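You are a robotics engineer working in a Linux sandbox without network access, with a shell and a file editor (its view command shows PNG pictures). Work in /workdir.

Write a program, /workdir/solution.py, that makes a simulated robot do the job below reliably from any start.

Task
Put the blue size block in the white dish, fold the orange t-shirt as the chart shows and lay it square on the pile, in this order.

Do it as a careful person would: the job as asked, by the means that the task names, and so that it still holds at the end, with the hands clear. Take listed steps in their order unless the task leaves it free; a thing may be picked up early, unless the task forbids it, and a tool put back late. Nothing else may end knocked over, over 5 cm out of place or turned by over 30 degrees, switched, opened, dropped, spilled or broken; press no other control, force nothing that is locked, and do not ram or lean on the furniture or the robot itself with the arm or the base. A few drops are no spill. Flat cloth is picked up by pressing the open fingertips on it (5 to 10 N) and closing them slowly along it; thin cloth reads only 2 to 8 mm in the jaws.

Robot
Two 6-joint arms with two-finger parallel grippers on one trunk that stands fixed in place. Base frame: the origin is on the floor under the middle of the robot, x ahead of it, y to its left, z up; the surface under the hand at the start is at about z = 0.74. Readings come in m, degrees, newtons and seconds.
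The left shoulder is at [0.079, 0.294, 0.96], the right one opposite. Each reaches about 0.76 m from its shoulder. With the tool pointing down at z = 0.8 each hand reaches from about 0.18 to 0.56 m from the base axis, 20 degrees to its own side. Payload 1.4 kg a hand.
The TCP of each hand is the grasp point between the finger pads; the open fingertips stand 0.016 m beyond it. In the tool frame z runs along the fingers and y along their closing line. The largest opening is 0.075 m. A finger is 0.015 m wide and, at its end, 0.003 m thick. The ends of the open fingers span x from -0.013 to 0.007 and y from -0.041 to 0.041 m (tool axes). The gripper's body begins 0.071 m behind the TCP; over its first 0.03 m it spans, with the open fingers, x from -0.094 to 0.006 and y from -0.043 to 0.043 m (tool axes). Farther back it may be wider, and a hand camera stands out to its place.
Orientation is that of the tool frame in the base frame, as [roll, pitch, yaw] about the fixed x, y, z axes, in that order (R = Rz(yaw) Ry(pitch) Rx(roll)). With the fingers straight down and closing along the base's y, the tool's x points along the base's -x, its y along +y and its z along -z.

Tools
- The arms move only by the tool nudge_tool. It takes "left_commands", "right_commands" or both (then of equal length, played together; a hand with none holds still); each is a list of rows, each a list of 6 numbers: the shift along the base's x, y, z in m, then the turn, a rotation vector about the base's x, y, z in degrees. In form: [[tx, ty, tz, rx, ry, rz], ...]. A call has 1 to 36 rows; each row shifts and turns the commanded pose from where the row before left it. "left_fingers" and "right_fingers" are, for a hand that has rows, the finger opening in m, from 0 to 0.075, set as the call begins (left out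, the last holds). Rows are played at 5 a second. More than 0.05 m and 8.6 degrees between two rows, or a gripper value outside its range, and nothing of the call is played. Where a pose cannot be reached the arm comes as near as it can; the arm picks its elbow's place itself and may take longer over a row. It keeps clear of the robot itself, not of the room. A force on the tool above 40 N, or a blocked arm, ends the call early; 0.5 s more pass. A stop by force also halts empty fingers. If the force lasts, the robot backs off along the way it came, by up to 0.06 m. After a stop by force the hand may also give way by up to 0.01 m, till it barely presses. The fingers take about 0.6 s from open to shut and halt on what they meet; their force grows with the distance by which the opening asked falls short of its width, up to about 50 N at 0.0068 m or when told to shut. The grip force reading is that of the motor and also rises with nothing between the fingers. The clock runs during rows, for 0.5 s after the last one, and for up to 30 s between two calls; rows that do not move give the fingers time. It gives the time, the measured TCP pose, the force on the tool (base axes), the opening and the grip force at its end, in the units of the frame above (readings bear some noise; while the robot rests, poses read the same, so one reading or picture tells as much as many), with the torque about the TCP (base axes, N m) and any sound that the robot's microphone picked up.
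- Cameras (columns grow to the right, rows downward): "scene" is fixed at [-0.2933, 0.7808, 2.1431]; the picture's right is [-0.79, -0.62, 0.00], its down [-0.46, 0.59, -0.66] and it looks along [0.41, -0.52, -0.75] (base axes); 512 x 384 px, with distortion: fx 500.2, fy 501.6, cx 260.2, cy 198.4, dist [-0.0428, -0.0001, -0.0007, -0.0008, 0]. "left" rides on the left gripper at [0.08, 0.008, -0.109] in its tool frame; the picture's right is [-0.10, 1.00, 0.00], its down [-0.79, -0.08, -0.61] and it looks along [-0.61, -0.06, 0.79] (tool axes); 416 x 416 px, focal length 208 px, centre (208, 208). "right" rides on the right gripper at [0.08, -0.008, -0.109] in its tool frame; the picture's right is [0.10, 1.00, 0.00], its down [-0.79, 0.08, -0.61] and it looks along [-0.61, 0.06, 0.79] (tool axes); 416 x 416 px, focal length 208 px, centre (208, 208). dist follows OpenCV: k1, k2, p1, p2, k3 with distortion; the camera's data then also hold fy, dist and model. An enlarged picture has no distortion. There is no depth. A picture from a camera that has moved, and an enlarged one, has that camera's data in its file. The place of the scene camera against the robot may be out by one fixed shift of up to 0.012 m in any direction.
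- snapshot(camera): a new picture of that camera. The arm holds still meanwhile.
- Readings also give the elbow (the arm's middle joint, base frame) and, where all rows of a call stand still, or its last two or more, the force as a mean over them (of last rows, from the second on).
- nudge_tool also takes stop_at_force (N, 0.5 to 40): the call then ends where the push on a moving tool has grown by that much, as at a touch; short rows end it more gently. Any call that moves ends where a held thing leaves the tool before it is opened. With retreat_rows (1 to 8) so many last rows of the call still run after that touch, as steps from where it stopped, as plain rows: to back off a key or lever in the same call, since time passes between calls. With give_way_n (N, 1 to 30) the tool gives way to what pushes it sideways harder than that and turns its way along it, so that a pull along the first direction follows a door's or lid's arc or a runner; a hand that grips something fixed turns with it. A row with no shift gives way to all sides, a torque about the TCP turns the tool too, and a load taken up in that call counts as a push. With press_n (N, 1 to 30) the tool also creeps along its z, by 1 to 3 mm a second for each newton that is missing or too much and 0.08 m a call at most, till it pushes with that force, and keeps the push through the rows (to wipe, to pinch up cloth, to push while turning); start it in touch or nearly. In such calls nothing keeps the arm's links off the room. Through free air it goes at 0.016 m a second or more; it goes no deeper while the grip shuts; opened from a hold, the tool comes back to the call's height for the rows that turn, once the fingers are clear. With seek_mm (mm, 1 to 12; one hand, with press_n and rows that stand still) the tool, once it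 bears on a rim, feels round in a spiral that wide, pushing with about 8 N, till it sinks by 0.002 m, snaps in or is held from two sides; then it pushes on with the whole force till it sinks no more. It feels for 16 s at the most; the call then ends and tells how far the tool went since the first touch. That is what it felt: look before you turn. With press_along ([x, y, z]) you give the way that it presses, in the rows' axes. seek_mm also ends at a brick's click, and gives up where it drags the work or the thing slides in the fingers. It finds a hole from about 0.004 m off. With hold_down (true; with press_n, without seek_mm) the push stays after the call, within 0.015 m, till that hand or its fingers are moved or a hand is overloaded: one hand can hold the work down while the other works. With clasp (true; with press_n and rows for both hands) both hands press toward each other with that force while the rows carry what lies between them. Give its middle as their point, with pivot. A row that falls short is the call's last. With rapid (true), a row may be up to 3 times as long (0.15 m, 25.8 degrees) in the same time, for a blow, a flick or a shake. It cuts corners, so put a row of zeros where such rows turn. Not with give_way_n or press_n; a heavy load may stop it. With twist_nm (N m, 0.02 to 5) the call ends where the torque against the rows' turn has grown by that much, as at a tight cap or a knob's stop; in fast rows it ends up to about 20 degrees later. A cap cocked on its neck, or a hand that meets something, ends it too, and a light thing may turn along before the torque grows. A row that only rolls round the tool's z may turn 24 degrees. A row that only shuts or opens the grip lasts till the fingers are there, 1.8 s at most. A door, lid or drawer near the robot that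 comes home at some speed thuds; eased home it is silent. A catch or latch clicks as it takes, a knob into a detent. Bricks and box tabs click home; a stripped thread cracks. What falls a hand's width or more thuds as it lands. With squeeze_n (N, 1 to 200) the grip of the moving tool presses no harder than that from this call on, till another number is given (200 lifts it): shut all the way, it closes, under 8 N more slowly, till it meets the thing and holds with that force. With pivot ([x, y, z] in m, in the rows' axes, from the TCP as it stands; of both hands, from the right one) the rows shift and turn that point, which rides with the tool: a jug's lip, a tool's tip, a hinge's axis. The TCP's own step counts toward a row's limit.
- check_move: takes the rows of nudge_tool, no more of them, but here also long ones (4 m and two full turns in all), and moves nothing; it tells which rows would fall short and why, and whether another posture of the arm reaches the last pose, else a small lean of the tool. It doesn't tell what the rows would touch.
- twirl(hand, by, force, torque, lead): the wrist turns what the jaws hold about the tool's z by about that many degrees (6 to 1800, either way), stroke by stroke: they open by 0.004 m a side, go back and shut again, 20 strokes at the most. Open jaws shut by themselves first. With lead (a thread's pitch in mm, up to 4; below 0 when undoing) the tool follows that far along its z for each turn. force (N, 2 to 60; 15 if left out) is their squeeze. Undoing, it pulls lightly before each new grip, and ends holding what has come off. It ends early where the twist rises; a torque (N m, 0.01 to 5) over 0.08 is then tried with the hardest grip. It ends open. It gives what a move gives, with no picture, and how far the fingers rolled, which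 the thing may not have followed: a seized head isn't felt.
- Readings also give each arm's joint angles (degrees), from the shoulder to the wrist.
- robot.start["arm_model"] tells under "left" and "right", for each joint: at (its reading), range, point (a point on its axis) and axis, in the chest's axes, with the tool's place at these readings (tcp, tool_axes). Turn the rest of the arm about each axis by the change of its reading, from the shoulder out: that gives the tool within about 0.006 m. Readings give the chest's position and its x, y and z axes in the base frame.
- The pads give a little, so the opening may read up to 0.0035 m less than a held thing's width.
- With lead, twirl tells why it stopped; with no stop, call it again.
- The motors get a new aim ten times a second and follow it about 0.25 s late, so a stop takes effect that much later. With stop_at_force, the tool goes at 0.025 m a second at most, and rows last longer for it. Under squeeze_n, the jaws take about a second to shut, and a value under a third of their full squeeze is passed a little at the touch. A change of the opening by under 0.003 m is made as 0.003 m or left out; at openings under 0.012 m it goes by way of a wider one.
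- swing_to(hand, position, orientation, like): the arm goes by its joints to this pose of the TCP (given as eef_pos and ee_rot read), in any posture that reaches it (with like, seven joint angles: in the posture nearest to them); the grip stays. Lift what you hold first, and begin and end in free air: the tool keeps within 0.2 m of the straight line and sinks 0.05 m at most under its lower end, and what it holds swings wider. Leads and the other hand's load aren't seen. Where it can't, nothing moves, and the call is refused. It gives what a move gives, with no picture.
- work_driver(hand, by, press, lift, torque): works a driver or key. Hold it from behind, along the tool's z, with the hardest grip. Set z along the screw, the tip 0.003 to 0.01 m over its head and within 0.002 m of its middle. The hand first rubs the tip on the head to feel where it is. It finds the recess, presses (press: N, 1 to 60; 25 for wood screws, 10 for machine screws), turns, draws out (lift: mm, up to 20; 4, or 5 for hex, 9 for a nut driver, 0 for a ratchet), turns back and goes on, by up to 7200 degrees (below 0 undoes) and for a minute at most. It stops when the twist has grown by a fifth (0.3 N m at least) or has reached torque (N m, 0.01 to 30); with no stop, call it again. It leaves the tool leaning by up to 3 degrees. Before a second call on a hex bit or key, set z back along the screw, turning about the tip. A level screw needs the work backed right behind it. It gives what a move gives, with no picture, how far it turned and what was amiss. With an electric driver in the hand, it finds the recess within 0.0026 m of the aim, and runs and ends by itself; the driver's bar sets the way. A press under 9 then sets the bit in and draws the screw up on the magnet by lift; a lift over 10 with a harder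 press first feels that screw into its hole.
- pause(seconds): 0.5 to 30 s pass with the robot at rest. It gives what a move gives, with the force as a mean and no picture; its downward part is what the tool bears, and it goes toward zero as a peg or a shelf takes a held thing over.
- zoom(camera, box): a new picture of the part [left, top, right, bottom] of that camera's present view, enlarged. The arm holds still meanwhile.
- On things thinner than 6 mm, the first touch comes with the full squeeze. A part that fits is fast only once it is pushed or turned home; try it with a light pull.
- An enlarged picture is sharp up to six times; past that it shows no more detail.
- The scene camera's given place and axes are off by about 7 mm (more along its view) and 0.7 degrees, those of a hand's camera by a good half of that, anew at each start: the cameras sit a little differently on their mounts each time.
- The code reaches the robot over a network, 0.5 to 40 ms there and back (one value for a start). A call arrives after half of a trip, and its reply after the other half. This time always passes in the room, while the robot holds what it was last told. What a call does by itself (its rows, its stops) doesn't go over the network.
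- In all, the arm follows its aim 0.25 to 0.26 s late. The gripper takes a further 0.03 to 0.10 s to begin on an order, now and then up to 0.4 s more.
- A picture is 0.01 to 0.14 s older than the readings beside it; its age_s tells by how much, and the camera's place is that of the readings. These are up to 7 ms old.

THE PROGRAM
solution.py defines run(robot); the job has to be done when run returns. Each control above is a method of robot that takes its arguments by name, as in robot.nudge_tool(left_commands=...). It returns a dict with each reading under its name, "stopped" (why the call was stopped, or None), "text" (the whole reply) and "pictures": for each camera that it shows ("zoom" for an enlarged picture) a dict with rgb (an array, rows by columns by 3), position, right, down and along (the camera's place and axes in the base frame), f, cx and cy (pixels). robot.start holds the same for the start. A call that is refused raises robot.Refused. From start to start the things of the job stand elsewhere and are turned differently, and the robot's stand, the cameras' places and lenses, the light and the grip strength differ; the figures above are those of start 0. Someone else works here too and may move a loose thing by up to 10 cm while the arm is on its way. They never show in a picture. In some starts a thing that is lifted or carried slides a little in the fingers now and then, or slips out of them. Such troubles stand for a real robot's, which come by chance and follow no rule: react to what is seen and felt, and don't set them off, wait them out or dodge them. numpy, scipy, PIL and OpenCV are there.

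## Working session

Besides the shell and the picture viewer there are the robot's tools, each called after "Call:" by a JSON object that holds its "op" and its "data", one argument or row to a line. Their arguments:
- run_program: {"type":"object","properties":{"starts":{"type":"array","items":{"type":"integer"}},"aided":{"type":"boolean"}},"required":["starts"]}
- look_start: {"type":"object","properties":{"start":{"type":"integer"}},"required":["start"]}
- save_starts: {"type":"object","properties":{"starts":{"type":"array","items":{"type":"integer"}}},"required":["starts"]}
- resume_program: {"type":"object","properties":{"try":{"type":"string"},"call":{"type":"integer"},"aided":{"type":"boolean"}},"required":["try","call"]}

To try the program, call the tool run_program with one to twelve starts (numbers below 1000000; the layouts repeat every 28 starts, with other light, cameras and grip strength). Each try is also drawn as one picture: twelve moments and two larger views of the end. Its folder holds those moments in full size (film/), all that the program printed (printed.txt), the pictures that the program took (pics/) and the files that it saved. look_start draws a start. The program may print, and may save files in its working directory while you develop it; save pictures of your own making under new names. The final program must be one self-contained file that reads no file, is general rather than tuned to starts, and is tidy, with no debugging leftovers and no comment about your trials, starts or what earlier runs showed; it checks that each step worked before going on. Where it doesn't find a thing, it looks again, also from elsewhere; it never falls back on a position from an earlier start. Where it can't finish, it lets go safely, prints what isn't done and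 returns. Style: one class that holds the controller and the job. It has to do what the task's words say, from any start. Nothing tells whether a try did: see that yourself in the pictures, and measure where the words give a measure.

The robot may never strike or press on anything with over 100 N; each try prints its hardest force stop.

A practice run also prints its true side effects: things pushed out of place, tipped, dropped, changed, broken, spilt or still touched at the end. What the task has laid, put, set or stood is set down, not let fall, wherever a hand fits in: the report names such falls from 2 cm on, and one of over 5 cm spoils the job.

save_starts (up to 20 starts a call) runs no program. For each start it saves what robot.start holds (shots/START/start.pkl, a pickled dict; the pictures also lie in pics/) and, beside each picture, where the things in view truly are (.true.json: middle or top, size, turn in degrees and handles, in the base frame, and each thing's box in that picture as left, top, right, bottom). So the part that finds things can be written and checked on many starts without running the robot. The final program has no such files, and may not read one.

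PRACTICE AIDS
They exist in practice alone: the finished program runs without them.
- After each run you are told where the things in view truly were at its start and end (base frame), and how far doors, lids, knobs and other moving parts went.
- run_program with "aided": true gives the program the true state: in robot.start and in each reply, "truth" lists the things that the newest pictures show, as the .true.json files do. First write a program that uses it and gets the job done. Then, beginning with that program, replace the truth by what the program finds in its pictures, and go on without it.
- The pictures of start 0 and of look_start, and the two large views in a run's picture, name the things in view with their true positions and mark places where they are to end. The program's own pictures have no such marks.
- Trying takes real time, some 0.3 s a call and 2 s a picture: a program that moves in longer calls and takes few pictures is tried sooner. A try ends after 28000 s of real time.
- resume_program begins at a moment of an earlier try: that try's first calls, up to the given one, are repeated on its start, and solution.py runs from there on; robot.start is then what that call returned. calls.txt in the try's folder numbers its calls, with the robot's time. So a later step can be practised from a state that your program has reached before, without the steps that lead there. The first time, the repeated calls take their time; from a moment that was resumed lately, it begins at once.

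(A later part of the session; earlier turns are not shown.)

```bash
cd /workdir && ls && cat mk.sh && wc -l src/*.py && diff -r src src_v9 | head -200
```

```text
__pycache__
ba.py
ba2.py
balls.pkl
cam.py
cmodel.py
dev
dev_v1
dry.py
ed.py
emb.py
ex.py
fake.py
fb.py
fd.py
fd2.py
fe.py
fin.py
fitb.py
fitc.py
fitcoll.py
fy.py
fy2.py
hy.py
kin.py
lay.py
lg.sh
lib.py
m1.py
m2.py
m3.py
m4.npy
m4.py
m5.py
mk.sh
mont.py
ph.py
pics
raw.py
runs
shots
sk.npy
sk.py
sk2.pkl
sk2.py
sk3.py
sm.sh
solution.py
src
src_v1
src_v2
src_v3
src_v4
src_v5
src_v6
src_v7
src_v8
src_v9
srch.py
srch2.py
srch3.py
st.py
start0
sub.py
t1.py
t10.py
t11.py
t12.py
t13.py
t14.py
t15.py
t16.py
t17.py
t2.py
t3.py
t4.py
t5.py
t6.py
t7.py
t8.py
t9.py
top.py
v
vv.py
wc.py
yel.py
zoomtop.py
#!/bin/sh
# mk.sh [experiment]
cd /workdir
if [ -n "$1" ]; then cat src/[a-y]*.py dev/dev.py dev/common.py dev/$1.py > solution.py; else cat src/*.py > solution.py; fi
python3 -m py_compile solution.py
  258 src/a_geom.py
  121 src/b_see.py
  179 src/b_things.py
  284 src/c_ctrl.py
  164 src/d_job.py
  309 src/e_cloth.py
    4 src/z_run.py
 1319 total
diff -r src/b_things.py src_v9/b_things.py
69c69
<     """The likeliest frame of the dish, and how sure that is. Its rim shows as a bright line, its near foot as a dark one."""
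---
>     """The frame of the dish, or None. Its rim shows as a bright line on all sides, its near foot as a dark one."""
86c86,87
<     return best_frame(grid, score, np.arange(-90, 90, 6))
---
>     dish, sureness = best_frame(grid, score, np.arange(-90, 90, 6))
>     return dish if sureness > 0.45 else None
diff -r src/c_ctrl.py src_v9/c_ctrl.py
24c24
<         self.free_y = -np.inf           # the table is free to the left of this
---
>         self.free_y = -0.075            # the table is free to the left of this
196c196
<         for more in (0.0, 0.012, 0.024, 0.024, 0.024):
---
>         for more in (0.0, 0.012, 0.024):
diff -r src/d_job.py src_v9/d_job.py
24c24
<             seen = finder(look(last)) or self.search(name, finder, look(last))
---
>             seen = self.search(name, finder, look(last))
31c31
<         """Keep the wrists clear of a thing; the shirt's hem is to lie as close to its left as the hands allow."""
---
>         """Keep the wrists clear of a thing, and have the shirt's hem lie to the left of it."""
34c34
<         self.hem_y = np.interp(self.free_y, (-0.2, -0.075, -0.055, -0.02, 0.2), (-0.06, 0.02, 0.04, 0.05, 0.27))
---
>         self.hem_y = self.free_y + np.interp(self.free_y, (-0.055, -0.02), (0.095, 0.07))
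87,88d86
<         axes = self.level_tools(right=(at(dish.origin, 0.008), turn(np.radians(dish.yaw) * UP) @ held))["right"]
< 
90c88
<             return {"right": (at(dish.origin, height), axes)}
---
>             return {"right": (at(dish.origin, height), turn(np.radians(dish.yaw) * UP) @ held)}
96,102d93
<     def dish_in(self, pictures):
<         """The frame of the dish, or None; a doubtful sighting is looked at from near by."""
<         dish, sureness = find_dish(pictures)
<         if 0.15 < sureness < 0.8:
<             dish, sureness = find_dish(self.look_around(dish))
<         return dish if sureness > 0.6 else None
< 
108c99
<         dish, block = self.search("dish", self.dish_in, pictures), self.search("block", self.block_in, pictures)
---
>         dish, block = self.search("dish", find_dish, pictures), self.search("block", self.block_in, pictures)
115c106
<             dish = self.track("dish", self.dish_in, self.look_around, dish)
---
>             dish = self.track("dish", find_dish, self.look_around, dish)
120,121c111,112
<             dish = self.track("dish", self.dish_in, self.look_around, dish)
<             block = self.track("block", self.block_in, self.look_around, dish)
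---
>             pictures = self.look_around(dish)
>             dish, block = self.search("dish", find_dish, pictures), self.search("block", self.block_in, pictures)
163c154
<         return all(self.gap(hand) > 0.0005 for hand in hands)
---
>         return all(self.gap(hand) > 0.0012 for hand in hands)
diff -r src/e_cloth.py src_v9/e_cloth.py
173,174c173
<         leftward = max(self.hem_y, 0.02)
<         self.shirt = Frame((0.42 - 0.32 * leftward, self.hem_y + 0.003), 87 - 38 * leftward)
---
>         self.shirt = Frame((0.42 - 0.32 * self.hem_y, self.hem_y + 0.003), 87 - 38 * self.hem_y)
229c228
<         crease = max(self.hem_y - 0.025, 0) - strip.origin[1]
---
>         crease = self.hem_y - 0.025 - strip.origin[1]
```

```bash
cd /workdir && cat src/c_ctrl.py src/d_job.py
```

```text
SHORT, BROKEN_OFF = "out of reach", "the call was broken off"
PARKED = {"left": (at((0.32, 0.4), 0.27), pointing(0)), "right": (at((0.25, -0.28), 0.245), pointing(30))}


class Trouble(Exception):
    """A step did not work."""


class ShirtFolder:
    """The controller of both arms, and the job."""

    def __init__(self, robot):
        self.robot = robot
        self.reading = robot.start
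        # For each arm: the offsets of its six joints, and the shift and turn of its camera's mount.
        self.errors = {hand: np.zeros(12) for hand in HANDS}
        self.shifts = {hand: np.zeros(3) for hand in HANDS}
        self.opening = {hand: WIDE for hand in HANDS}
        self.taken = {}                 # where each hand last shut
        self.obstacles = {"table": TABLE_TOP}
        self.apart = APART
        self.free_y = -np.inf           # the table is free to the left of this
        self.take_up_readings()

    # ------------------------------------------------------------ read poses and true poses

    def read_pose(self, hand):
        angles = self.reading[hand + "_ee_rot"]
        return (np.array(self.reading[hand + "_eef_pos"], float),
                Rotation.from_euler("xyz", angles, degrees=True).as_matrix())

    def joints(self, hand):
        return np.radians(self.reading[hand + "_joint angles"])[[0, 1, 3, 4, 5, 6]]

    def gap(self, hand):
        return self.reading[hand + "_finger_gap"]

    @staticmethod
    def home_shift(hand, errors):
        return forward_kinematics(hand, HOME)[0] - forward_kinematics(hand, HOME + errors[:6])[0]

    def true_pose(self, hand):
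        """Where the middle between the fingertips truly is, and the tool's axes."""
        place, axes = forward_kinematics(hand, self.joints(hand) + self.errors[hand][:6])
        return place + self.shifts[hand] + TIP * axes[:, 2], axes

    def take_up_readings(self):
        self.commanded = {hand: self.read_pose(hand) for hand in HANDS}
        self.aim = {hand: self.true_pose(hand) for hand in HANDS}
        self.give = np.zeros(12)

    def corrected(self, picture, errors=None):
        """The picture, with its camera where the arm's errors truly put it."""
        hand, q, given = picture["hand"], picture["joints"], picture["given"]
        errors = self.errors[hand] if errors is None else errors
        read_place, read_axes = forward_kinematics(hand, q)
        place, axes = forward_kinematics(hand, q + errors[:6])
        mount = read_axes.T @ (np.asarray(given["position"]) - read_place) + errors[6:9]
        right, down, along = (axes @ turn(errors[9:]) @ read_axes.T @ camera_axes(given).T).T
        return dict(picture, position=place + self.home_shift(hand, errors) + axes @ mount,
                    right=right, down=down, along=along)

    # ------------------------------------------------------------ moving

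    def postures(self, aims, ways):
        """For a stack of ways for the tools to give way: their axes, the joint readings and the room that is lacking."""
        tools, joints, balls, room = {}, {}, [], []
        for hand, way in zip(HANDS, np.moveaxis(ways, 1, 0)):
            place, axes = aims[hand]
            yaw, tilt, lean = (turn(way[:, [k]] * axis) for k, axis in enumerate(np.eye(3)[[2, 0, 1]]))
            tools[hand] = axes = yaw @ axes @ tilt @ lean
            q, reach = inverse_kinematics(hand, place + way[:, 3:] - TIP * axes[..., 2] - self.shifts[hand], axes)
            joints[hand] = q - self.errors[hand][:6]
            truly, as_read = ball_centres(hand, np.stack([q, joints[hand]]))
            truly = truly + self.shifts[hand]
            balls.append(np.stack([truly, as_read], axis=1))
            room += [reach, 0.17 * (joints[hand] - JOINT_RANGE[:, 0]), 0.17 * (JOINT_RANGE[:, 1] - joints[hand])]
            room += [box_distance(as_read[:, FORE], *box) - RADII[FORE] for box in TRUNK]
            room += [box_distance(truly[:, WRISTS], *box) - RADII[WRISTS] for box in self.obstacles.values()]
        left, right = balls
        squares = (left ** 2).sum(-1)[..., None] + (right ** 2).sum(-1)[:, :, None] - 2 * left @ right.swapaxes(2, 3)
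        room.append((np.sqrt(squares) - RADII - RADII[:, None]).min(axis=(1, 2)) + ROOM - self.apart)
        return tools, joints, np.maximum(ROOM - np.concatenate(room, axis=1), 0)

    def give_way(self, aims, ease, start):
        """How the tools best turn aside to reach their places and keep clear; with their axes and joint readings."""
        known = {}

        def costs(give):
            if give.tobytes() not in known:
                probes = give + 1e-4 * np.eye(13, 12, -1)
                known[give.tobytes()] = np.c_[probes, self.postures(aims, probes.reshape(-1, 2, 6) * ease)[2] / 0.003]
            return known[give.tobytes()]

        give = np.zeros(12)
        tools, joints, lacking = self.postures(aims, give.reshape(1, 2, 6))
        if lacking.any():
            give = least_squares(lambda x: costs(x)[0], start, lambda x: (costs(x)[1:] - costs(x)[0]).T / 1e-4,
                                 method="lm", x_scale=np.ones(12), ftol=3e-3, max_nfev=25).x
            tools, joints, _ = self.postures(aims, give.reshape(1, 2, 6) * ease)
        return give, {hand: tools[hand][0] for hand in HANDS}, {hand: joints[hand][0] for hand in HANDS}

    def level_tools(self, **poses):
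        """The axes nearest to those of the poses that the hands can take there with their fingertips as level."""
        tools = self.give_way({**self.aim, **poses}, LEVEL, np.zeros(12))[1]
        return {hand: tools[hand] for hand in poses}

    def reaching_axes(self, left, *places):
        """The axes with which the right hand best gets past the pile to all these places, while the left has this pose."""
        turns = np.radians(np.mgrid[-40:17:4, -12:13:3, -36:37:3].reshape(3, -1).T)
        ways = np.pad(turns[:, None], ((0, 0), (1, 0), (0, 3)))
        cost = ((ways / LEVEL) ** 2).sum(axis=(1, 2))
        for place in places:
            right = at(place, -0.004), pointing(outward("right", places[0]), 20)
            tools, _, lacking = self.postures({"left": left, "right": right}, ways)
            cost += ((lacking / 0.003) ** 2).sum(1)
        return tools["right"][cost.argmin()]

    def commands_for(self, aims):
        self.give, _, joints = self.give_way(aims, FREELY, self.give)
        return {hand: forward_kinematics(hand, joints[hand]) for hand in HANDS}

    @staticmethod
    def between(start, end, share):
        swing = Rotation.from_matrix(end[1] @ start[1].T).as_rotvec()
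        return start[0] + share * (end[0] - start[0]), turn(share * swing) @ start[1]

    @staticmethod
    def step(start, end):
        return np.r_[end[0] - start[0], Rotation.from_matrix(end[1] @ start[1].T).as_rotvec(degrees=True)]

    def plan(self, legs):
        """The commanded poses, row by row, for legs of the form ({hand: (place, axes)}, speed); and where each leg ends."""
        poses, ends = [dict(self.commanded)], []

        def rows_needed(starts, goals, shift):
            steps = np.array([self.step(starts[hand], goals[hand]) for hand in HANDS]).reshape(2, 2, 3)
            return max(1, int(np.ceil((np.linalg.norm(steps, axis=2) / [shift, ROW_TURN]).max() - 1e-6)))

        def part_way(starts, goals, share):
            return {hand: self.between(starts[hand], goals[hand], share) for hand in HANDS}

        for goals, speed in legs:
            starts = dict(self.aim)
            self.aim.update({hand: (np.array(place, float), axes) for hand, (place, axes) in goals.items()})
            count = rows_needed(starts, self.aim, min(speed / 5, ROW_SHIFT))
            for k in range(1, count + 1):
                last, pose = poses[-1], self.commands_for(part_way(starts, self.aim, k / count))
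                parts = rows_needed(last, pose, ROW_SHIFT)
                poses += [part_way(last, pose, j / parts) for j in range(1, parts + 1)]
            ends.append(len(poses) - 1)
        return poses, ends

    def play(self, poses, fingers):
        """Take the tools through these poses. Returns why that was stopped, or None."""
        self.opening.update(fingers)
        self.taken.update({hand: self.aim[hand] for hand in fingers if fingers[hand] == 0})
        for first in range(0, len(poses) - 1, 36):
            part = poses[first:first + 37]
            call = {hand + "_commands": [np.round(self.step(a[hand], b[hand]), 6).tolist()
                                         for a, b in zip(part, part[1:])] for hand in HANDS}
            if first == 0:
                call.update({hand + "_fingers": float(width) for hand, width in fingers.items()})
            try:
                self.reading = self.robot.nudge_tool(**call)
                stopped = self.reading["stopped"] or (SHORT if SHORT in self.reading["text"] else None)
            except self.robot.Refused:
                self.anchor()
                stopped = BROKEN_OFF
            if stopped:
                self.take_up_readings()
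                return stopped
            self.commanded = dict(part[-1])
        return None

    def aloft(self, hand):
        return self.true_pose(hand)[0][2] > TABLE + 0.06

    def anchor(self):
        """Command the tools in free air to where they are read to be, so that the next rows count from there."""
        self.reading = self.robot.pause(seconds=0.5)
        for hand in filter(self.aloft, HANDS):
            with suppress(self.robot.Refused):
                self.robot.swing_to(hand=hand, position=self.reading[hand + "_eef_pos"],
                                    orientation=self.reading[hand + "_ee_rot"], like=self.reading[hand + "_joint angles"])

    def move(self, *legs, fingers=None, wait=0, rest=0):
        """Play legs, with still rows before (wait) and after (rest); the fingers move as the call begins.

        Where a row falls short, the call is broken off or a force is read though nothing is to be touched, the rest is
        planned anew, slower and with the arms farther apart. Returns why it ended early, or None."""
        legs = legs or [({}, 0.1)]
        landing = [hand for hand, (place, _) in legs[-1][0].items() if place[2] < TABLE + 0.012]
        for more in (0.0, 0.012, 0.024, 0.024, 0.024):
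            self.apart = APART + more
            poses, ends = self.plan(legs)
            stopped = self.play(poses[:1] * wait + poses + poses[-1:] * rest, fingers or {})
            if not (stopped in (SHORT, BROKEN_OFF) or stopped and "force" in stopped and all(map(self.aloft, landing))):
                break
            row = np.argmin([sum(np.linalg.norm(pose[hand][0] - self.commanded[hand][0]) for hand in HANDS)
                             for pose in poses])
            legs, wait = [(goals, 0.7 * speed) for goals, speed in legs[np.searchsorted(ends, row):]], 0
        self.apart = APART
        return stopped

    # ------------------------------------------------------------ looking

    def snap(self, hand):
        """A picture from a hand's camera, once its arm has come to rest."""
        if np.abs(inverse_kinematics(hand, *self.commanded[hand])[0] - self.joints(hand)).max() > np.radians(1):
            self.move(rest=2)
        given = self.robot.snapshot(camera=hand)["pictures"][hand]
        other = HANDS[hand == "left"]
        other_arm = ball_centres(other, self.joints(other) + self.errors[other][:6]) + self.shifts[other]
        return self.corrected(dict(given, hand=hand, joints=self.joints(hand), given=given, other_arm=other_arm))

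    def look(self, **poses):
        """Take the hands to these poses, and a picture with each; empty fingers open out of the view."""
        self.move((poses, 0.25), fingers={hand: WIDE for hand in poses if 0 < self.opening[hand] < WIDE}, rest=1)
        return [self.snap(hand) for hand in poses]

    def look_at(self, hand, place, yaw, lean, distance):
        """A picture with this place in the middle of what the fingers leave free."""
        axes = pointing(yaw, lean)
        return self.look(**{hand: (place - axes @ (CAMERA + distance * unit([-0.17, 0, 1])), axes)})[0]

    def park(self, *hands):
        self.move(({hand: PARKED[hand] for hand in hands}, 0.25))

    def survey(self, shift=0.0):
        """Pictures of the whole work place, from postures that differ in every joint."""
        stations = [  # x, y, height and yaw of the left hand, then of the right
            ((0.25, 0.20, 0.28, 0), (0.25, -0.20, 0.28, 0)),
            ((0.27, 0.35, 0.36, 0), (0.25, -0.28, 0.36, 15)),
            ((0.42, 0.28, 0.27, -25), (0.42, -0.25, 0.26, 10)),
            ((0.38, 0.38, 0.26, -75), (0.40, -0.15, 0.22, -30)),
            ((0.30, 0.12, 0.28, -60), (0.33, -0.30, 0.24, 60)),
            ((0.36, 0.10, 0.24, 15), (0.25, -0.22, 0.20, 25)),
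            ((0.48, 0.30, 0.20, 0), (0.33, -0.08, 0.26, 75)),
            ((0.30, 0.45, 0.28, -10), (0.28, -0.02, 0.30, 35))]
        pictures = []
        for station in stations:
            pictures += self.look(**{hand: (at((x + shift, y), height - TIP), pointing(yaw))
                                     for hand, (x, y, height, yaw) in zip(HANDS, station)})
        return pictures

    def calibrate(self, pictures):
        """Find the arms' errors that make the lines of sight to the same spots meet."""
        marks = [landmarks(picture) for picture in pictures]
        index, lines = [[], []], [[], []]
        for i in range(len(pictures)):
            for j in range(i):
                for k, (n, chosen) in enumerate(zip((i, j), pair_landmarks(marks[i], marks[j]))):
                    index[k] += [n] * len(chosen)
                    lines[k] += list(sight_lines(pictures[n], marks[n][0][chosen]))
        if len(index[0]) < 60:
            return False
        index, lines = np.array(index), np.array(lines)
        spread = np.tile(np.r_[np.radians([0.6, 0.6, 0.6, 3, 2.5, 2.5]), [0.003] * 3, np.radians([0.3] * 3)], 2)

        def misses(x):
            errors = dict(zip(HANDS, (x * spread).reshape(2, 12)))
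            cameras = [self.corrected(picture, errors[picture["hand"]]) for picture in pictures]
            origin = np.array([camera["position"] for camera in cameras])
            a, b = np.einsum("kni,knij->knj", lines, np.array([camera_axes(c) for c in cameras])[index])
            base = origin[index[1]] - origin[index[0]]
            scale = np.sqrt((np.cross(a, base) ** 2).sum(1) + (np.cross(b, base) ** 2).sum(1))
            return pictures[0]["f"] * (np.cross(a, b) * base).sum(1) / scale

        x = np.zeros(24)
        for tolerance in (8, 3, 1):
            def residuals(x):
                miss = misses(x) / tolerance
                return np.r_[0.5 * np.sign(miss) * np.sqrt(np.log1p(miss ** 2)), x]
            x = least_squares(residuals, x, max_nfev=10).x
        if np.median(np.abs(misses(x))) > 1.5:
            return False
        self.errors = dict(zip(HANDS, (x * spread).reshape(2, 12)))
        self.shifts = {hand: self.home_shift(hand, self.errors[hand]) for hand in HANDS}
        self.aim = {hand: self.true_pose(hand) for hand in HANDS}
        return True


    def overview(self, x, y):
        """The cells that the shirt covers, seen from three places around (x, y)."""
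        pictures = []
        for dx, dy in ((-0.19, -0.05), (0.0, 0.0), (-0.1, 0.14)):
            self.move(({"left": (at((x + dx, y + dy), 0.29), pointing(0)), "right": PARKED["right"]}, 0.25),
                      fingers={hand: WIDE for hand in HANDS if self.opening[hand] != WIDE}, rest=1)
            pictures.append(self.snap("left"))
        return find_cloth(pictures, self.pile)

    def search(self, name, finder, pictures):
        """What a finder finds in these pictures or, failing that, in new ones from all around."""
        found = finder(pictures)
        for shift in (0.0, 0.03):
            if found is None:
                found = finder(self.survey(shift))
        if found is None:
            raise Trouble(f"the {name} was not found")
        return found

    def track(self, name, finder, look, last):
        """Where a thing is now: looks at where it was last seen, till two sightings agree."""
        for _ in range(4):
            seen = finder(look(last)) or self.search(name, finder, look(last))
            if np.linalg.norm(seen.origin - last.origin) < 0.02:
                return seen
            last = seen
        raise Trouble(f"the {name} was not seen twice in one place")

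    def keep_off(self, name, thing, size):
        """Keep the wrists clear of a thing; the shirt's hem is to lie as close to its left as the hands allow."""
        self.obstacles[name] = (at(thing.origin, 0), thing.yaw, size * [0.5, 0.5, 1] + [0.005, 0.007, 0])
        self.free_y = max(rectangle(thing.origin, thing.yaw, *size[:2])[:, 1].max(), self.free_y)
        self.hem_y = np.interp(self.free_y, (-0.2, -0.075, -0.055, -0.02, 0.2), (-0.06, 0.02, 0.04, 0.05, 0.27))

    def find_pile_in(self, pictures):
        self.pile = self.search("pile", find_pile, pictures)
        self.keep_off("pile", self.pile, PILE)

    def take_stock(self):
        """Learn the arms' errors, and find the table's edge and the pile. Returns the pictures."""
        pictures = self.survey()
        if not self.calibrate(pictures):
            pictures += self.survey(0.03)
            if not self.calibrate(pictures):
                raise Trouble("the cameras could not be calibrated")
        pictures = [self.corrected(picture) for picture in pictures]
        self.edge = self.search("table's edge", find_table_edge, pictures)
        self.find_pile_in(pictures)
        return pictures

    # ------------------------------------------------------------ the block

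    def lift_off(self, hands, opening, sweep=None, height=0.09):
        """Open the fingers, brush them out of the cloth by a sweep for each hand, and rise."""
        ends = {hand: self.aim[hand][0] + np.r_[(sweep or {}).get(hand, (0, 0)), 0] for hand in hands}
        legs = [({hand: (np.maximum(ends[hand] + rise * UP, [NEAREST, -1, 0]), self.aim[hand][1]) for hand in hands}, speed)
                for rise, speed in ((0, 0.1), (height, 0.25))]
        self.move(*legs, fingers=dict.fromkeys(hands, opening), wait=1)

    @staticmethod
    def lean_for(hand, place):
        """How far a hand leans outward to look at a place."""
        return np.interp(np.linalg.norm(place - shoulder(hand)[:2]), (0.3, 0.6), (5, 35))

    def look_around(self, thing):
        """Two pictures of a thing from the right hand."""
        return [self.look_at("right", at(thing.origin, thing.height + 0.02), outward("right", thing.origin) + aside,
                             self.lean_for("right", thing.origin), 0.27) for aside in (20, -20)]

    def pick_block(self, block, lean):
        """Take the block by its ends. Returns the tool's axes in the block's own frame, or None."""
        def over(height):
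            return {"right": (at(block.origin, block.height + height), pointing(block.yaw, lean))}

        self.move((over(0.09), 0.25), (over(0.04), 0.12), (over(0.007), 0.05), rest=1)
        self.move(fingers={"right": 0.0})
        if abs(self.gap("right") - BLOCK[1]) > 0.008:
            self.lift_off(["right"], WIDE)
            return None
        held = turn(np.radians(-block.yaw) * UP) @ self.true_pose("right")[1]
        self.move((over(0.08), 0.15))
        return held

    def put_block(self, dish, held):
        """Set the held block down in the middle of the dish."""
        axes = self.level_tools(right=(at(dish.origin, 0.008), turn(np.radians(dish.yaw) * UP) @ held))["right"]

        def over(height):
            return {"right": (at(dish.origin, height), axes)}

        self.move((over(0.1), 0.2), (over(0.045), 0.12), rest=1)
        self.move((over(0.008), 0.03), rest=1)
        self.move((over(0.11), 0.15), fingers={"right": WIDE}, wait=3)

    def dish_in(self, pictures):
        """The frame of the dish, or None; a doubtful sighting is looked at from near by."""
        dish, sureness = find_dish(pictures)
        if 0.15 < sureness < 0.8:
            dish, sureness = find_dish(self.look_around(dish))
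        return dish if sureness > 0.6 else None

    def block_in(self, pictures):
        return find_block(pictures, self.pile)

    def move_block(self, pictures):
        self.park("left")
        dish, block = self.search("dish", self.dish_in, pictures), self.search("block", self.block_in, pictures)
        for _ in range(5):
            block = self.track("block", self.block_in, self.look_around, block)
            there = self.level_tools(right=(at(dish.origin, 0.01), pointing(dish.yaw)))["right"]
            held = self.pick_block(block, min(np.degrees(np.arccos(-there[2, 2])), 35))
            if held is None:
                continue
            dish = self.track("dish", self.dish_in, self.look_around, dish)
            if self.gap("right") > BLOCK[0] / 2:
                self.put_block(dish, held)
            else:
                self.lift_off(["right"], WIDE, height=0.02)
            dish = self.track("dish", self.dish_in, self.look_around, dish)
            block = self.track("block", self.block_in, self.look_around, dish)
            if block.height < PILE[2] and (np.abs(dish.uv(block.origin)) < (DISH - BLOCK)[1::-1] / 2).all():
                self.keep_off("dish", dish, DISH)
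                return
        raise Trouble("the block is not in the dish")

    # ------------------------------------------------------------ handling cloth

    def press(self, spots, opening, depths):
        """Set the fingertips on the cloth at {hand: (place, axes)}, aimed these depths under where they touch."""
        tools = self.level_tools(**{hand: (at(xy, 0), axes) for hand, (xy, axes) in spots.items()})

        def over(height):
            return {hand: (at(spots[hand][0], height), tools[hand]) for hand in spots}

        self.move((over(0.07), 0.25), (over(0.022), 0.15), (over(-0.007), 0.03), fingers=dict.fromkeys(spots, opening))
        pressed = {hand: (np.r_[spots[hand][0], self.true_pose(hand)[0][2] - depths[hand]], tools[hand]) for hand in spots}
        if min(depths.values()) < 0.005:
            self.move((over(0.015), 0.1), (pressed, 0.03))
        return pressed

    def pinch(self, spots, opening, depth):
        """Press the open fingertips on the cloth and close them. Returns the tools' axes."""
        pressed = self.press(spots, opening, dict.fromkeys(spots, depth))
        if self.move((pressed, 0.05), fingers=dict.fromkeys(spots, 0.0), rest=2):
            self.move(fingers=dict.fromkeys(spots, 0.0), rest=2)
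        return {hand: axes for hand, (_, axes) in pressed.items()}

    def wipe(self, held, *strokes):
        """Stroke the shirt with the right hand between pairs of (u, v), while the left holds it down at another."""
        held = self.shirt.place(held)
        left = at(held, 0), pointing(outward("left", held))
        anchor = {"left": (held, left[1])}
        for stroke in strokes:
            start, end = np.maximum(self.shirt.place(stroke), [self.edge + 0.02, self.free_y + 0.04])
            axes = self.reaching_axes(left, *np.linspace(start, end, 5))
            place, axes = self.press({**anchor, "right": (start, axes)}, 0.02, {"left": 0.022, "right": 0.003})["right"]
            self.move(({"right": (np.r_[end, place[2]], axes)}, 0.08), ({"right": (at(end, 0.04), axes)}, 0.1))
            anchor = {}
        self.lift_off(HANDS, 0.02)

    def holds(self, *hands):
        return all(self.gap(hand) > 0.0005 for hand in hands)
```

```bash
cd /workdir && cat src/e_cloth.py src/z_run.py
```

```text
    def carry(self, *legs, rest=0):
        """A move of hands that hold cloth, and must still hold it afterwards."""
        stopped = self.move(*legs, rest=rest)
        if not self.holds(*[hand for hand in HANDS if self.opening[hand] == 0]):
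            raise Trouble("the shirt slipped out of the fingers")
        if stopped:
            raise Trouble(f"a move with the shirt was stopped: {stopped}")

    def take(self, find_spots, opening, depth=0.007, thickness=(0.0012, 0.02)):
        """Pinch the cloth at the spots that a look finds, till each hand holds this much of it. Returns the tools' axes."""
        for attempt in range(8):
            spots = find_spots()
            tools = self.pinch(spots, opening, depth)
            gaps = [self.gap(hand) for hand in spots]
            least, most = thickness[0] if attempt < 2 else 0.0012, thickness[1] + 0.00007 * attempt
            if least < min(gaps) and max(gaps) < most:
                return tools
            self.lift_off(spots, opening)
            opening += 0.003 if max(gaps) < most else -0.003
        raise Trouble("the shirt could not be pinched")

    # ------------------------------------------------------------ spreading

    def cuff_in(self, pictures):
        return find_cuff(find_cloth(pictures, self.pile))

    def sleeve_spot(self):
        def look(cuff):
            return [self.look_at("left", at((max(cuff.origin[0], 0.2), cuff.origin[1]), 0), cuff.yaw, -10, 0.3)]

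        self.cuff = self.track("sleeve", self.cuff_in, look, self.cuff)
        return {"left": (self.cuff.place([-0.026, 0.03]), pointing(self.cuff.yaw))}

    def draw_out(self, first):
        """Hang the shirt from the left hand, which rises by way of a first point, and draw it out on the table."""
        def left(dy, height):
            return {"left": (at((max(0.38, self.edge + 0.14), self.hem_y + dy), height), pointing(0))}, 0.25

        self.carry(({"left": (first, pointing(0)), "right": PARKED["right"]}, 0.15))
        self.carry(left(0, 0.535), left(-0.1, 0.595), rest=5)
        self.carry(left(-0.03, 0.535), left(0.09, 0.5), left(0.2, 0.45), left(0.34, 0.35), left(0.56, 0.185))

    def hem_spot(self):
        """The corner that trails farthest from the left hand; where it lies tucked in, the shirt is drawn out anew."""
        sleeve = self.aim["left"][0]
        for least in (0.45, 0.445, 0.435, 0.3):
            cloth = find_cloth(self.look_around(Frame(sleeve[:2] + [-0.05, -0.45], 0)), self.pile)
            tip = find_tip(cloth, -92) if cloth.any() else sleeve[:2]
            way = sleeve[:2] - tip
            if np.linalg.norm(way) > least:
                return {"right": (tip + 0.009 * unit(way), pointing(bearing(way)))}
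            self.draw_out(sleeve + [0, -0.24, 0.28])
        raise Trouble("the shirt's hem was not found")

    def shake_out(self):
        """Take the shirt by a sleeve, draw it out, and take the hem corner that trails."""
        self.park("right")
        self.take(self.sleeve_spot, 0.035)
        self.draw_out(at(self.aim["left"][0], 0.135))
        self.take(self.hem_spot, 0.048, thickness=(0.0022, 0.02))

    def lay_out(self):
        """Hang the shirt between the sleeve and the hem corner, and lay it down doubled along that diagonal."""
        def both(place, yaw, span, height):
            return {"right": (at(place, height), pointing(50)),
                    "left": (at(place + span * heading(yaw), height), pointing(yaw - 70))}

        end = np.array([np.interp(self.edge, (0.17, 0.27), (0.34, 0.395)),
                        self.hem_y + np.interp(self.hem_y, (0.07, 0.13), (0.055, 0.015))])
        start = np.array([max(end[0] - 0.14, 0.2), end[1] + 0.15])
        self.carry((both(np.array([0.33, end[1] + 0.02]), 88, 0.42, 0.265), 0.25),
                   (both(np.array([0.28, end[1] + 0.04]), 88, 0.545, 0.4), 0.2))
        span = np.linalg.norm(self.true_pose("left")[0] - self.true_pose("right")[0]) - 0.005
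        self.carry((both(start, 88, span, 0.4), 0.2), (both(start, 88, span, 0.335), 0.15), rest=1)
        self.carry(*[(both(start + share * (end - start), 88 - 40 * share, span, height), 0.25)
                     for share, height in ((0.2, 0.285), (0.5, 0.205), (0.8, 0.095), (1, 0.02))])
        self.lift_off(["left"], WIDE, height=0.12)

    def flap_spot(self):
        guess = Frame(self.aim["right"][0][:2] + [-0.013, 0.315], 0)
        corner = find_flap_corner(self.look(left=(at(guess.origin + [0.01, 0], 0.13), pointing(0))), guess)
        return {"left": (corner.place([0.016, 0.019]), pointing(-42))}

    def open_flap(self):
        """Take the hem corner that lies folded over the diagonal, turn it over, and draw the shirt flat by both corners."""
        near, near_tool = self.aim["right"]
        tools = dict(self.take(self.flap_spot, 0.026, depth=0.003, thickness=(0.0012, 0.00315)), right=near_tool)
        x = min(0.49, self.edge + 0.29)
        self.shirt = Frame((x, self.hem_y - 0.015), bearing([near[0] + 0.14 - x, 0.4]))
        corners = {"left": self.shirt.place([0.132, 0.043]), "right": self.shirt.place([-0.148, 0.022])}
        starts = {hand: self.aim[hand][0][:2] for hand in HANDS}

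        def both(share, height, drawn):
            goals = {"left": corners["left"] + [0, 0.05 * (1 - drawn)], "right": corners["right"]}
            shares, heights = {"left": share, "right": drawn}, {"left": height, "right": 0.015}
            return {hand: (at(starts[hand] + shares[hand] * (goals[hand] - starts[hand]), heights[hand]), tools[hand])
                    for hand in HANDS}, 0.15

        self.carry(both(0.08, 0.06, 0), both(0.45, 0.11, 0), both(0.8, 0.07, 0), both(1, 0.03, 0.2), both(1, 0.014, 1))
        self.lift_off(HANDS, 0.04, dict.fromkeys(HANDS, -0.03 * self.shirt.axes[1]), height=0.12)

    def look_at_shirt(self, middle):
        """The cells that the shirt covers; its middle is expected at this (u, v)."""
        for shift in (0.0, 0.08):
            cloth = self.overview(*self.shirt.place(middle) + shift)
            if area(cloth) > 0.03:
                return cloth
        raise Trouble("the shirt was not seen where it was laid")

    def smooth(self):
        """Stroke the pleats out toward the hem, till the shirt covers as much as its pattern."""
        for strokes in range(3):
            cloth = self.look_at_shirt([0, 0.24])
            if area(cloth) < 0.1:
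                raise Trouble("the shirt does not lie spread")
            self.shirt = fit_pattern(WORK_PLACE.outline(cloth)[::2], self.shirt)
            if strokes and area(cloth) > 0.155:
                return
            self.wipe((-0.03, 0.27), [(0.0, 0.09), (0.05, -0.03)], [(-0.09, 0.08), (-0.19, -0.03)])

    def spread(self):
        """Spread the shirt face down, with its hem toward the pile."""
        self.shake_out()
        self.lay_out()
        self.open_flap()
        self.smooth()

    # ------------------------------------------------------------ folding

    def take_side(self, side):
        """Pinch hem corner and sleeve tip on the near (-1) or far (1) side. Returns their (u, v) and the tools' axes."""
        tips = {}

        def find_spots():
            cloth = self.look_at_shirt([0.01 + 0.02 * side, 0.24])
            outline = WORK_PLACE.outline(cloth)[::2]
            self.shirt = fit_pattern(outline[self.shirt.uv(outline)[:, 0] > (-0.06 if side > 0 else -1)], self.shirt)
            uv = self.shirt.uv(WORK_PLACE.places[cloth])
            hem, sleeve = uv[uv[:, 1] < 0.1], uv[uv[:, 1] > 0.2]
            if min(len(hem), len(sleeve)) == 0 or side > 0 and uv[:, 0].min() < -0.18:
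                raise Trouble("the shirt does not lie ready for folding its side in")
            tips.update(right=hem[(hem @ [side, -0.7]).argmax()], left=sleeve[(sleeve @ [side, 0.2]).argmax()])
            if side > 0:
                right, left = self.shirt.place([tips["right"] + [-0.011, 0.012], tips["left"] + [-0.011, -0.007]])
                axes = pointing(outward("left", left), 25)
                return {"left": (left, axes), "right": (right, self.reaching_axes((at(left, 0), axes), right))}
            tips["left"][0] += max(max(self.edge + 0.016, NEAREST - 0.015) - self.shirt.place(tips["left"])[0], 0)
            spots = {"right": tips["right"] + [0.013, 0.014], "left": tips["left"] + [0.015, 0]}
            return {hand: (self.shirt.place(spots[hand]), pointing(self.shirt.yaw - 90 - 90 * SIDE[hand])) for hand in HANDS}

        return tips, self.take(find_spots, 0.054 if side > 0 else 0.044)

    def turn_side_over(self, side, lands, tools):
        """Swing the held side over, to these (u, v), and let go."""
        starts = {hand: self.shirt.uv(self.aim[hand][0]) for hand in HANDS}

        def swung(hand, share):
            way = lands[hand] - starts[hand]
            height = 0.002 + 0.012 * share + 0.35 * abs(way[0]) * np.sin(np.pi * share)
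            lean = 35 * share if hand == "left" and side < 0 else 0
            return (at(self.shirt.place(starts[hand] + way * (1 - np.cos(np.pi * share)) / 2), height),
                    leaning(self.shirt.yaw + 90, lean) @ tools[hand])

        self.carry(*[({hand: swung(hand, share) for hand in HANDS}, 0.2) for share in np.arange(1, 7) / 6])
        self.lift_off(HANDS, 0.03, {"right": -side * 0.025 * self.shirt.axes[0]})

    def fold_near_side(self):
        """Draw the shirt within reach of both hands by its near side, and fold that in."""
        tips, tools = self.take_side(-1)
        hem_u, hem_v = np.clip(tips["right"], (-0.175, -0.01), (-0.14, 0.05)) + [0.028, 0.014]
        sleeve_u, sleeve_v = np.clip(tips["left"], (-0.26, 0.33), (-0.19, 0.38)) + [0.016, 0]
        leftward = max(self.hem_y, 0.02)
        self.shirt = Frame((0.42 - 0.32 * leftward, self.hem_y + 0.003), 87 - 38 * leftward)
        grips = {"right": (hem_u, hem_v), "left": (sleeve_u, sleeve_v)}
        self.carry(({hand: (at(self.aim[hand][0], 0.014), tools[hand]) for hand in HANDS}, 0.1),
                   ({hand: (at(self.shirt.place(grips[hand]), 0.014), tools[hand]) for hand in HANDS}, 0.15))
        self.turn_side_over(-1, {"right": (-0.176 - hem_u, hem_v), "left": (-0.227 - sleeve_u, sleeve_v - 0.008)}, tools)

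    def fold_far_side(self):
        """Fold the far side in, so far that the shirt gets as wide as the pile, and a little narrower at the hem."""
        self.wipe((0.01, 0.24), [(0.085, 0.075), (0.19, -0.03)])
        tips, tools = self.take_side(1)
        (hem_u, hem_v), (sleeve_u, sleeve_v) = tips["right"], tips["left"]
        # The more cloth the fingers have gathered, the less far it has to go.
        hem_way = np.interp(self.gap("right"), (0.0018, 0.0024, 0.0034, 0.0045), (0.182, 0.208, 0.214, 0.24))
        sleeve_way = np.interp(self.gap("left"), (0.0022, 0.0057), (0.294, 0.316))
        self.turn_side_over(1, {"right": (min(hem_way - hem_u, hem_u - 0.08), hem_v + 0.025),
                                "left": (sleeve_way - sleeve_u, sleeve_v - 0.007)}, tools)

    def corner_spot(self, hand, axes, height, inset):
        """Where a hand pinches its corner of the folded shirt's lower end."""
        side = SIDE[hand]
        place = self.shirt.place([0.055 * side, 0.035])
        picture = self.look_at(hand, at(place, 0), -20 if hand == "left" else 40, self.lean_for(hand, place) - 8, 0.28)
        u, v = self.shirt.uv(WORK_PLACE.places[orange_cells([picture], self.pile, height)]).T
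        across = 0.055
        for _ in range(2):
            end = np.clip(np.median(extent(v, side * u, across + np.array([-0.006, 0, 0.006]))[0]), -0.07, 0.03)
            across = np.clip(np.median(extent(side * u, v, end + np.array([0.03, 0.04, 0.05]))[1]) - 0.022, 0.04, 0.09)
        return {hand: (self.shirt.place([side * across, end + inset]), axes)}

    def take_end(self, expected, left_yaw, tilt, opening, height, thickness):
        """Take the folded shirt by the corners of its lower end. Returns its length, the hands' (u, v) and axes."""
        cloth = self.look_at_shirt([0.01, 0.08 + expected / 3])
        self.shirt, width, length = fit_band(WORK_PLACE.places[cloth], self.shirt.yaw)
        if abs(length - expected) > 0.06 or abs(width - PILE[1]) > 0.06:
            raise Trouble(f"the shirt measures {width:.2f} by {length:.2f} m after folding")
        yaw = self.shirt.yaw

        def take_corner(hand, axes):
            return self.take(lambda: self.corner_spot(hand, leaning(yaw, tilt) @ axes, height, 0.039 - opening / 2),
                             opening, 0.009, (thickness, 0.02))

        tools = take_corner("left", pointing(yaw - 90 + left_yaw))
        self.carry(({"left": (at(self.aim["left"][0], 0.016), leaning(yaw, -50) @ tools["left"])}, 0.1))
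        tools.update(take_corner("right", pointing(yaw - 88, 15)))
        tools = {"left": leaning(yaw, -33) @ tools["left"], "right": leaning(yaw, 15) @ tools["right"]}
        return length, {hand: self.shirt.uv(self.aim[hand][0])[0] + 0.002 * SIDE[hand] for hand in HANDS}, tools

    def fold_in_half(self):
        """Lift the hem, draw the shirt toward the pile by it, and lay it up to the collar."""
        length, across, tools = self.take_end(LENGTH, -5, 4, 0.048, 0.008, 0.00265)
        strip = self.shirt

        def both(v, height):
            return {hand: (at(strip.place([across[hand], v]), height), tools[hand]) for hand in HANDS}, 0.15

        crease = max(self.hem_y - 0.025, 0) - strip.origin[1]
        self.carry(both(0.01, 0.08), both(0.02, 0.18), both(crease - 0.085, 0.225), rest=1)
        nearer = crease + 0.244 - self.collar_of(strip, crease + 0.244)
        crease, way = crease - nearer, length - 0.282 - nearer
        self.carry(both(crease - 0.01, 0.19), both(crease + 0.45 * way, 0.145), both(crease + 0.8 * way, 0.075),
                   both(crease + way, 0.028))
        self.lift_off(HANDS, 0.02, dict.fromkeys(HANDS, 0.05 * strip.axes[1]))
        self.shirt = Frame(strip.place([0, crease]), strip.yaw)

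    def collar_of(self, strip, expected):
        """How far along the strip its collar ends: as the right hand sees it, unless the hanging part hides it."""
        u, v = strip.uv(WORK_PLACE.places[find_cloth([self.snap("right")], self.pile, 0.008)]).T
        seen = v[np.abs(u) < 0.08].max(initial=-1)
        return seen if -0.045 < seen - expected < 0.025 else expected

    def look_at_pile(self):
        self.park("left")
        return [self.look(right=(at(self.pile.origin + shift, 0.29), pointing(yaw)))[0]
                for shift, yaw in (((0.0, 0.0), 0), ((-0.1, 0.08), 0), ((-0.06, -0.08), 15))]

    def stack(self):
        """Lift the folded shirt by its crease, turn it, and lay it face up on the pile, collar first."""
        self.find_pile_in(self.look_at_pile())
        length, across, tools = self.take_end(LENGTH / 2, -15, 9, 0.056, 0.012, 0.0038)
        packet, goal = self.shirt, Frame(self.pile.place([-0.001, 0.011 - length / 2]), self.pile.yaw)
        last = {"left": pointing(goal.yaw + 50), "right": pointing(goal.yaw + 80, 25)}

        def both(v, height):
            return {hand: (at(packet.place([across[hand], v]), height), tools[hand]) for hand in HANDS}, 0.15

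        def turned(share):
            middle = packet.origin * (1 - share) + goal.place([0, 0.29]) * share
            line = heading((packet.yaw - 90) * (1 - share) + (goal.yaw + 90) * share)
            axes = {hand: self.between((middle, tools[hand]), (middle, last[hand]), share)[1] for hand in HANDS}
            return {hand: (at(middle + across[hand] * line, 0.29), axes[hand]) for hand in HANDS}, 0.15

        def over_pile(v, height):
            return {hand: (at(goal.place([-across[hand], v]), height), last[hand]) for hand in HANDS}, 0.1

        self.carry(both(0.02, 0.085), both(0.025, 0.185), both(0.0, 0.29))
        self.carry(*[turned(share) for share in (0.25, 0.5, 0.75, 1)], rest=3)
        self.carry(over_pile(0.275, 0.24), over_pile(0.21, 0.2), over_pile(0.155, 0.155), over_pile(0.1, 0.1),
                   over_pile(0.053, 0.066), over_pile(0.035, 0.062), rest=1)
        # The crease stands up between the fingers: they brush it over, too high to drag the rest along.
        self.move(over_pile(0.032, 0.075), fingers=dict.fromkeys(HANDS, 0.03), wait=1)
        self.lift_off(HANDS, 0.03, dict.fromkeys(HANDS, -0.04 * goal.axes[1]))

    def check_pile(self):
        """The shirt must show its print on top of the pile, and not hang over."""
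        grid = around(self.pile.origin, 0.2)
        orange = largest_patch(layers(self.look_at_pile(), grid, 0.05, orangeness).min(0).filled(0) > 0.5)
        beyond = (np.abs(self.pile.uv(grid.places)) - PILE[1::-1] / 2).max(-1)
        if beyond[orange].max(initial=0) > 0.025 or not 0.5 < orange[beyond < -0.03].mean() < 0.97:
            raise Trouble("the shirt does not lie square and face up on the pile")

    # ------------------------------------------------------------ the whole job

    def let_go(self):
        """Set what is held down where it was taken, and take the hands away."""
        self.take_up_readings()
        held = {hand: self.taken[hand] for hand in HANDS if self.opening[hand] == 0}
        for rise, speed in ((0.07, 0.2), (0.008, 0.06)):
            self.move(({hand: (place + rise * UP, axes) for hand, (place, axes) in held.items()}, speed))
        self.lift_off(HANDS, WIDE)
        self.park(*HANDS)

    def work(self):
        undone = ["put the block in the dish", "fold the shirt", "lay it on the pile"]
        try:
            pictures = self.take_stock()
            self.move_block(pictures)
            undone.pop(0)
            self.cuff = self.search("sleeve", self.cuff_in, pictures)
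            for step in (self.spread, self.fold_near_side, self.fold_far_side, self.fold_in_half):
                step()
            undone.pop(0)
            self.stack()
            self.check_pile()
        except (Trouble, self.robot.Refused) as trouble:
            print(f"Not done: {', '.join(undone)} ({trouble}).")
            self.let_go()


def run(robot):
    ShirtFolder(robot).work()
```

```bash
cd /workdir && cp -r src src_v10 && ./mk.sh && wc -l solution.py && python3 -c "import solution" && head -30 solution.py
```

```text
1319 solution.py
"""Put the size block in the dish, fold the t-shirt as the chart shows and lay it on the pile."""
from contextlib import suppress

import cv2
import numpy as np
from scipy import ndimage
from scipy.optimize import least_squares, minimize
from scipy.spatial.transform import Rotation

HANDS = ("left", "right")
SIDE = {"left": 1, "right": -1}
UP = np.array([0.0, 0.0, 1.0])
TABLE = 0.74                    # height of the table top
TIP = 0.016                     # how far the fingertips stand beyond the TCP
WIDE = 0.075                    # largest opening of the fingers
ROW_SHIFT, ROW_TURN = 0.049, 8.4
ROOM = 0.012                    # kept between an arm and what it must not touch
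NEAREST = 0.21                  # the least x at which fingers on the table keep clear of the trunk
APART = 0.024                   # kept between the two arms

# ---------------------------------------------------------------- the arms

UPPER_ARM, FOREARM, ELBOW_BEND = 0.264, 0.2522, np.radians(13.76)
SHOULDER_OUT, WRIST, HAND, HAND_OFFSET = 0.02, 0.074, 0.1664, 0.0438
JOINT_RANGE = np.radians([[-148, 173], [-88, 118], [2, 175], [-88, 88], [2, 178], [-118, 118]])
HOME = np.radians([0, 25, 90, 65, 90, 0])       # the posture in which the TCP reads true
# The left arm's bulk as balls: the link (in the order of links()), the centre on it and the radius in mm.
BALLS = np.array([(0, 0, 30, -5, 16), (0, 0, -30, -5, 16), (0, -32, 25, -42, 20), (0, -32, -25, -42, 20),
                  (0, -12, 25, -80, 22), (0, -12, -25, -80, 22), (0, -76, 38, -76, 24), (0, -76, -38, -76, 24),
                  (0, -44, 0, -125, 32), (0, 30, 4, -128, 12), (0, 58, 5, -124, 12), (0, 85, 7, -120, 18),
```

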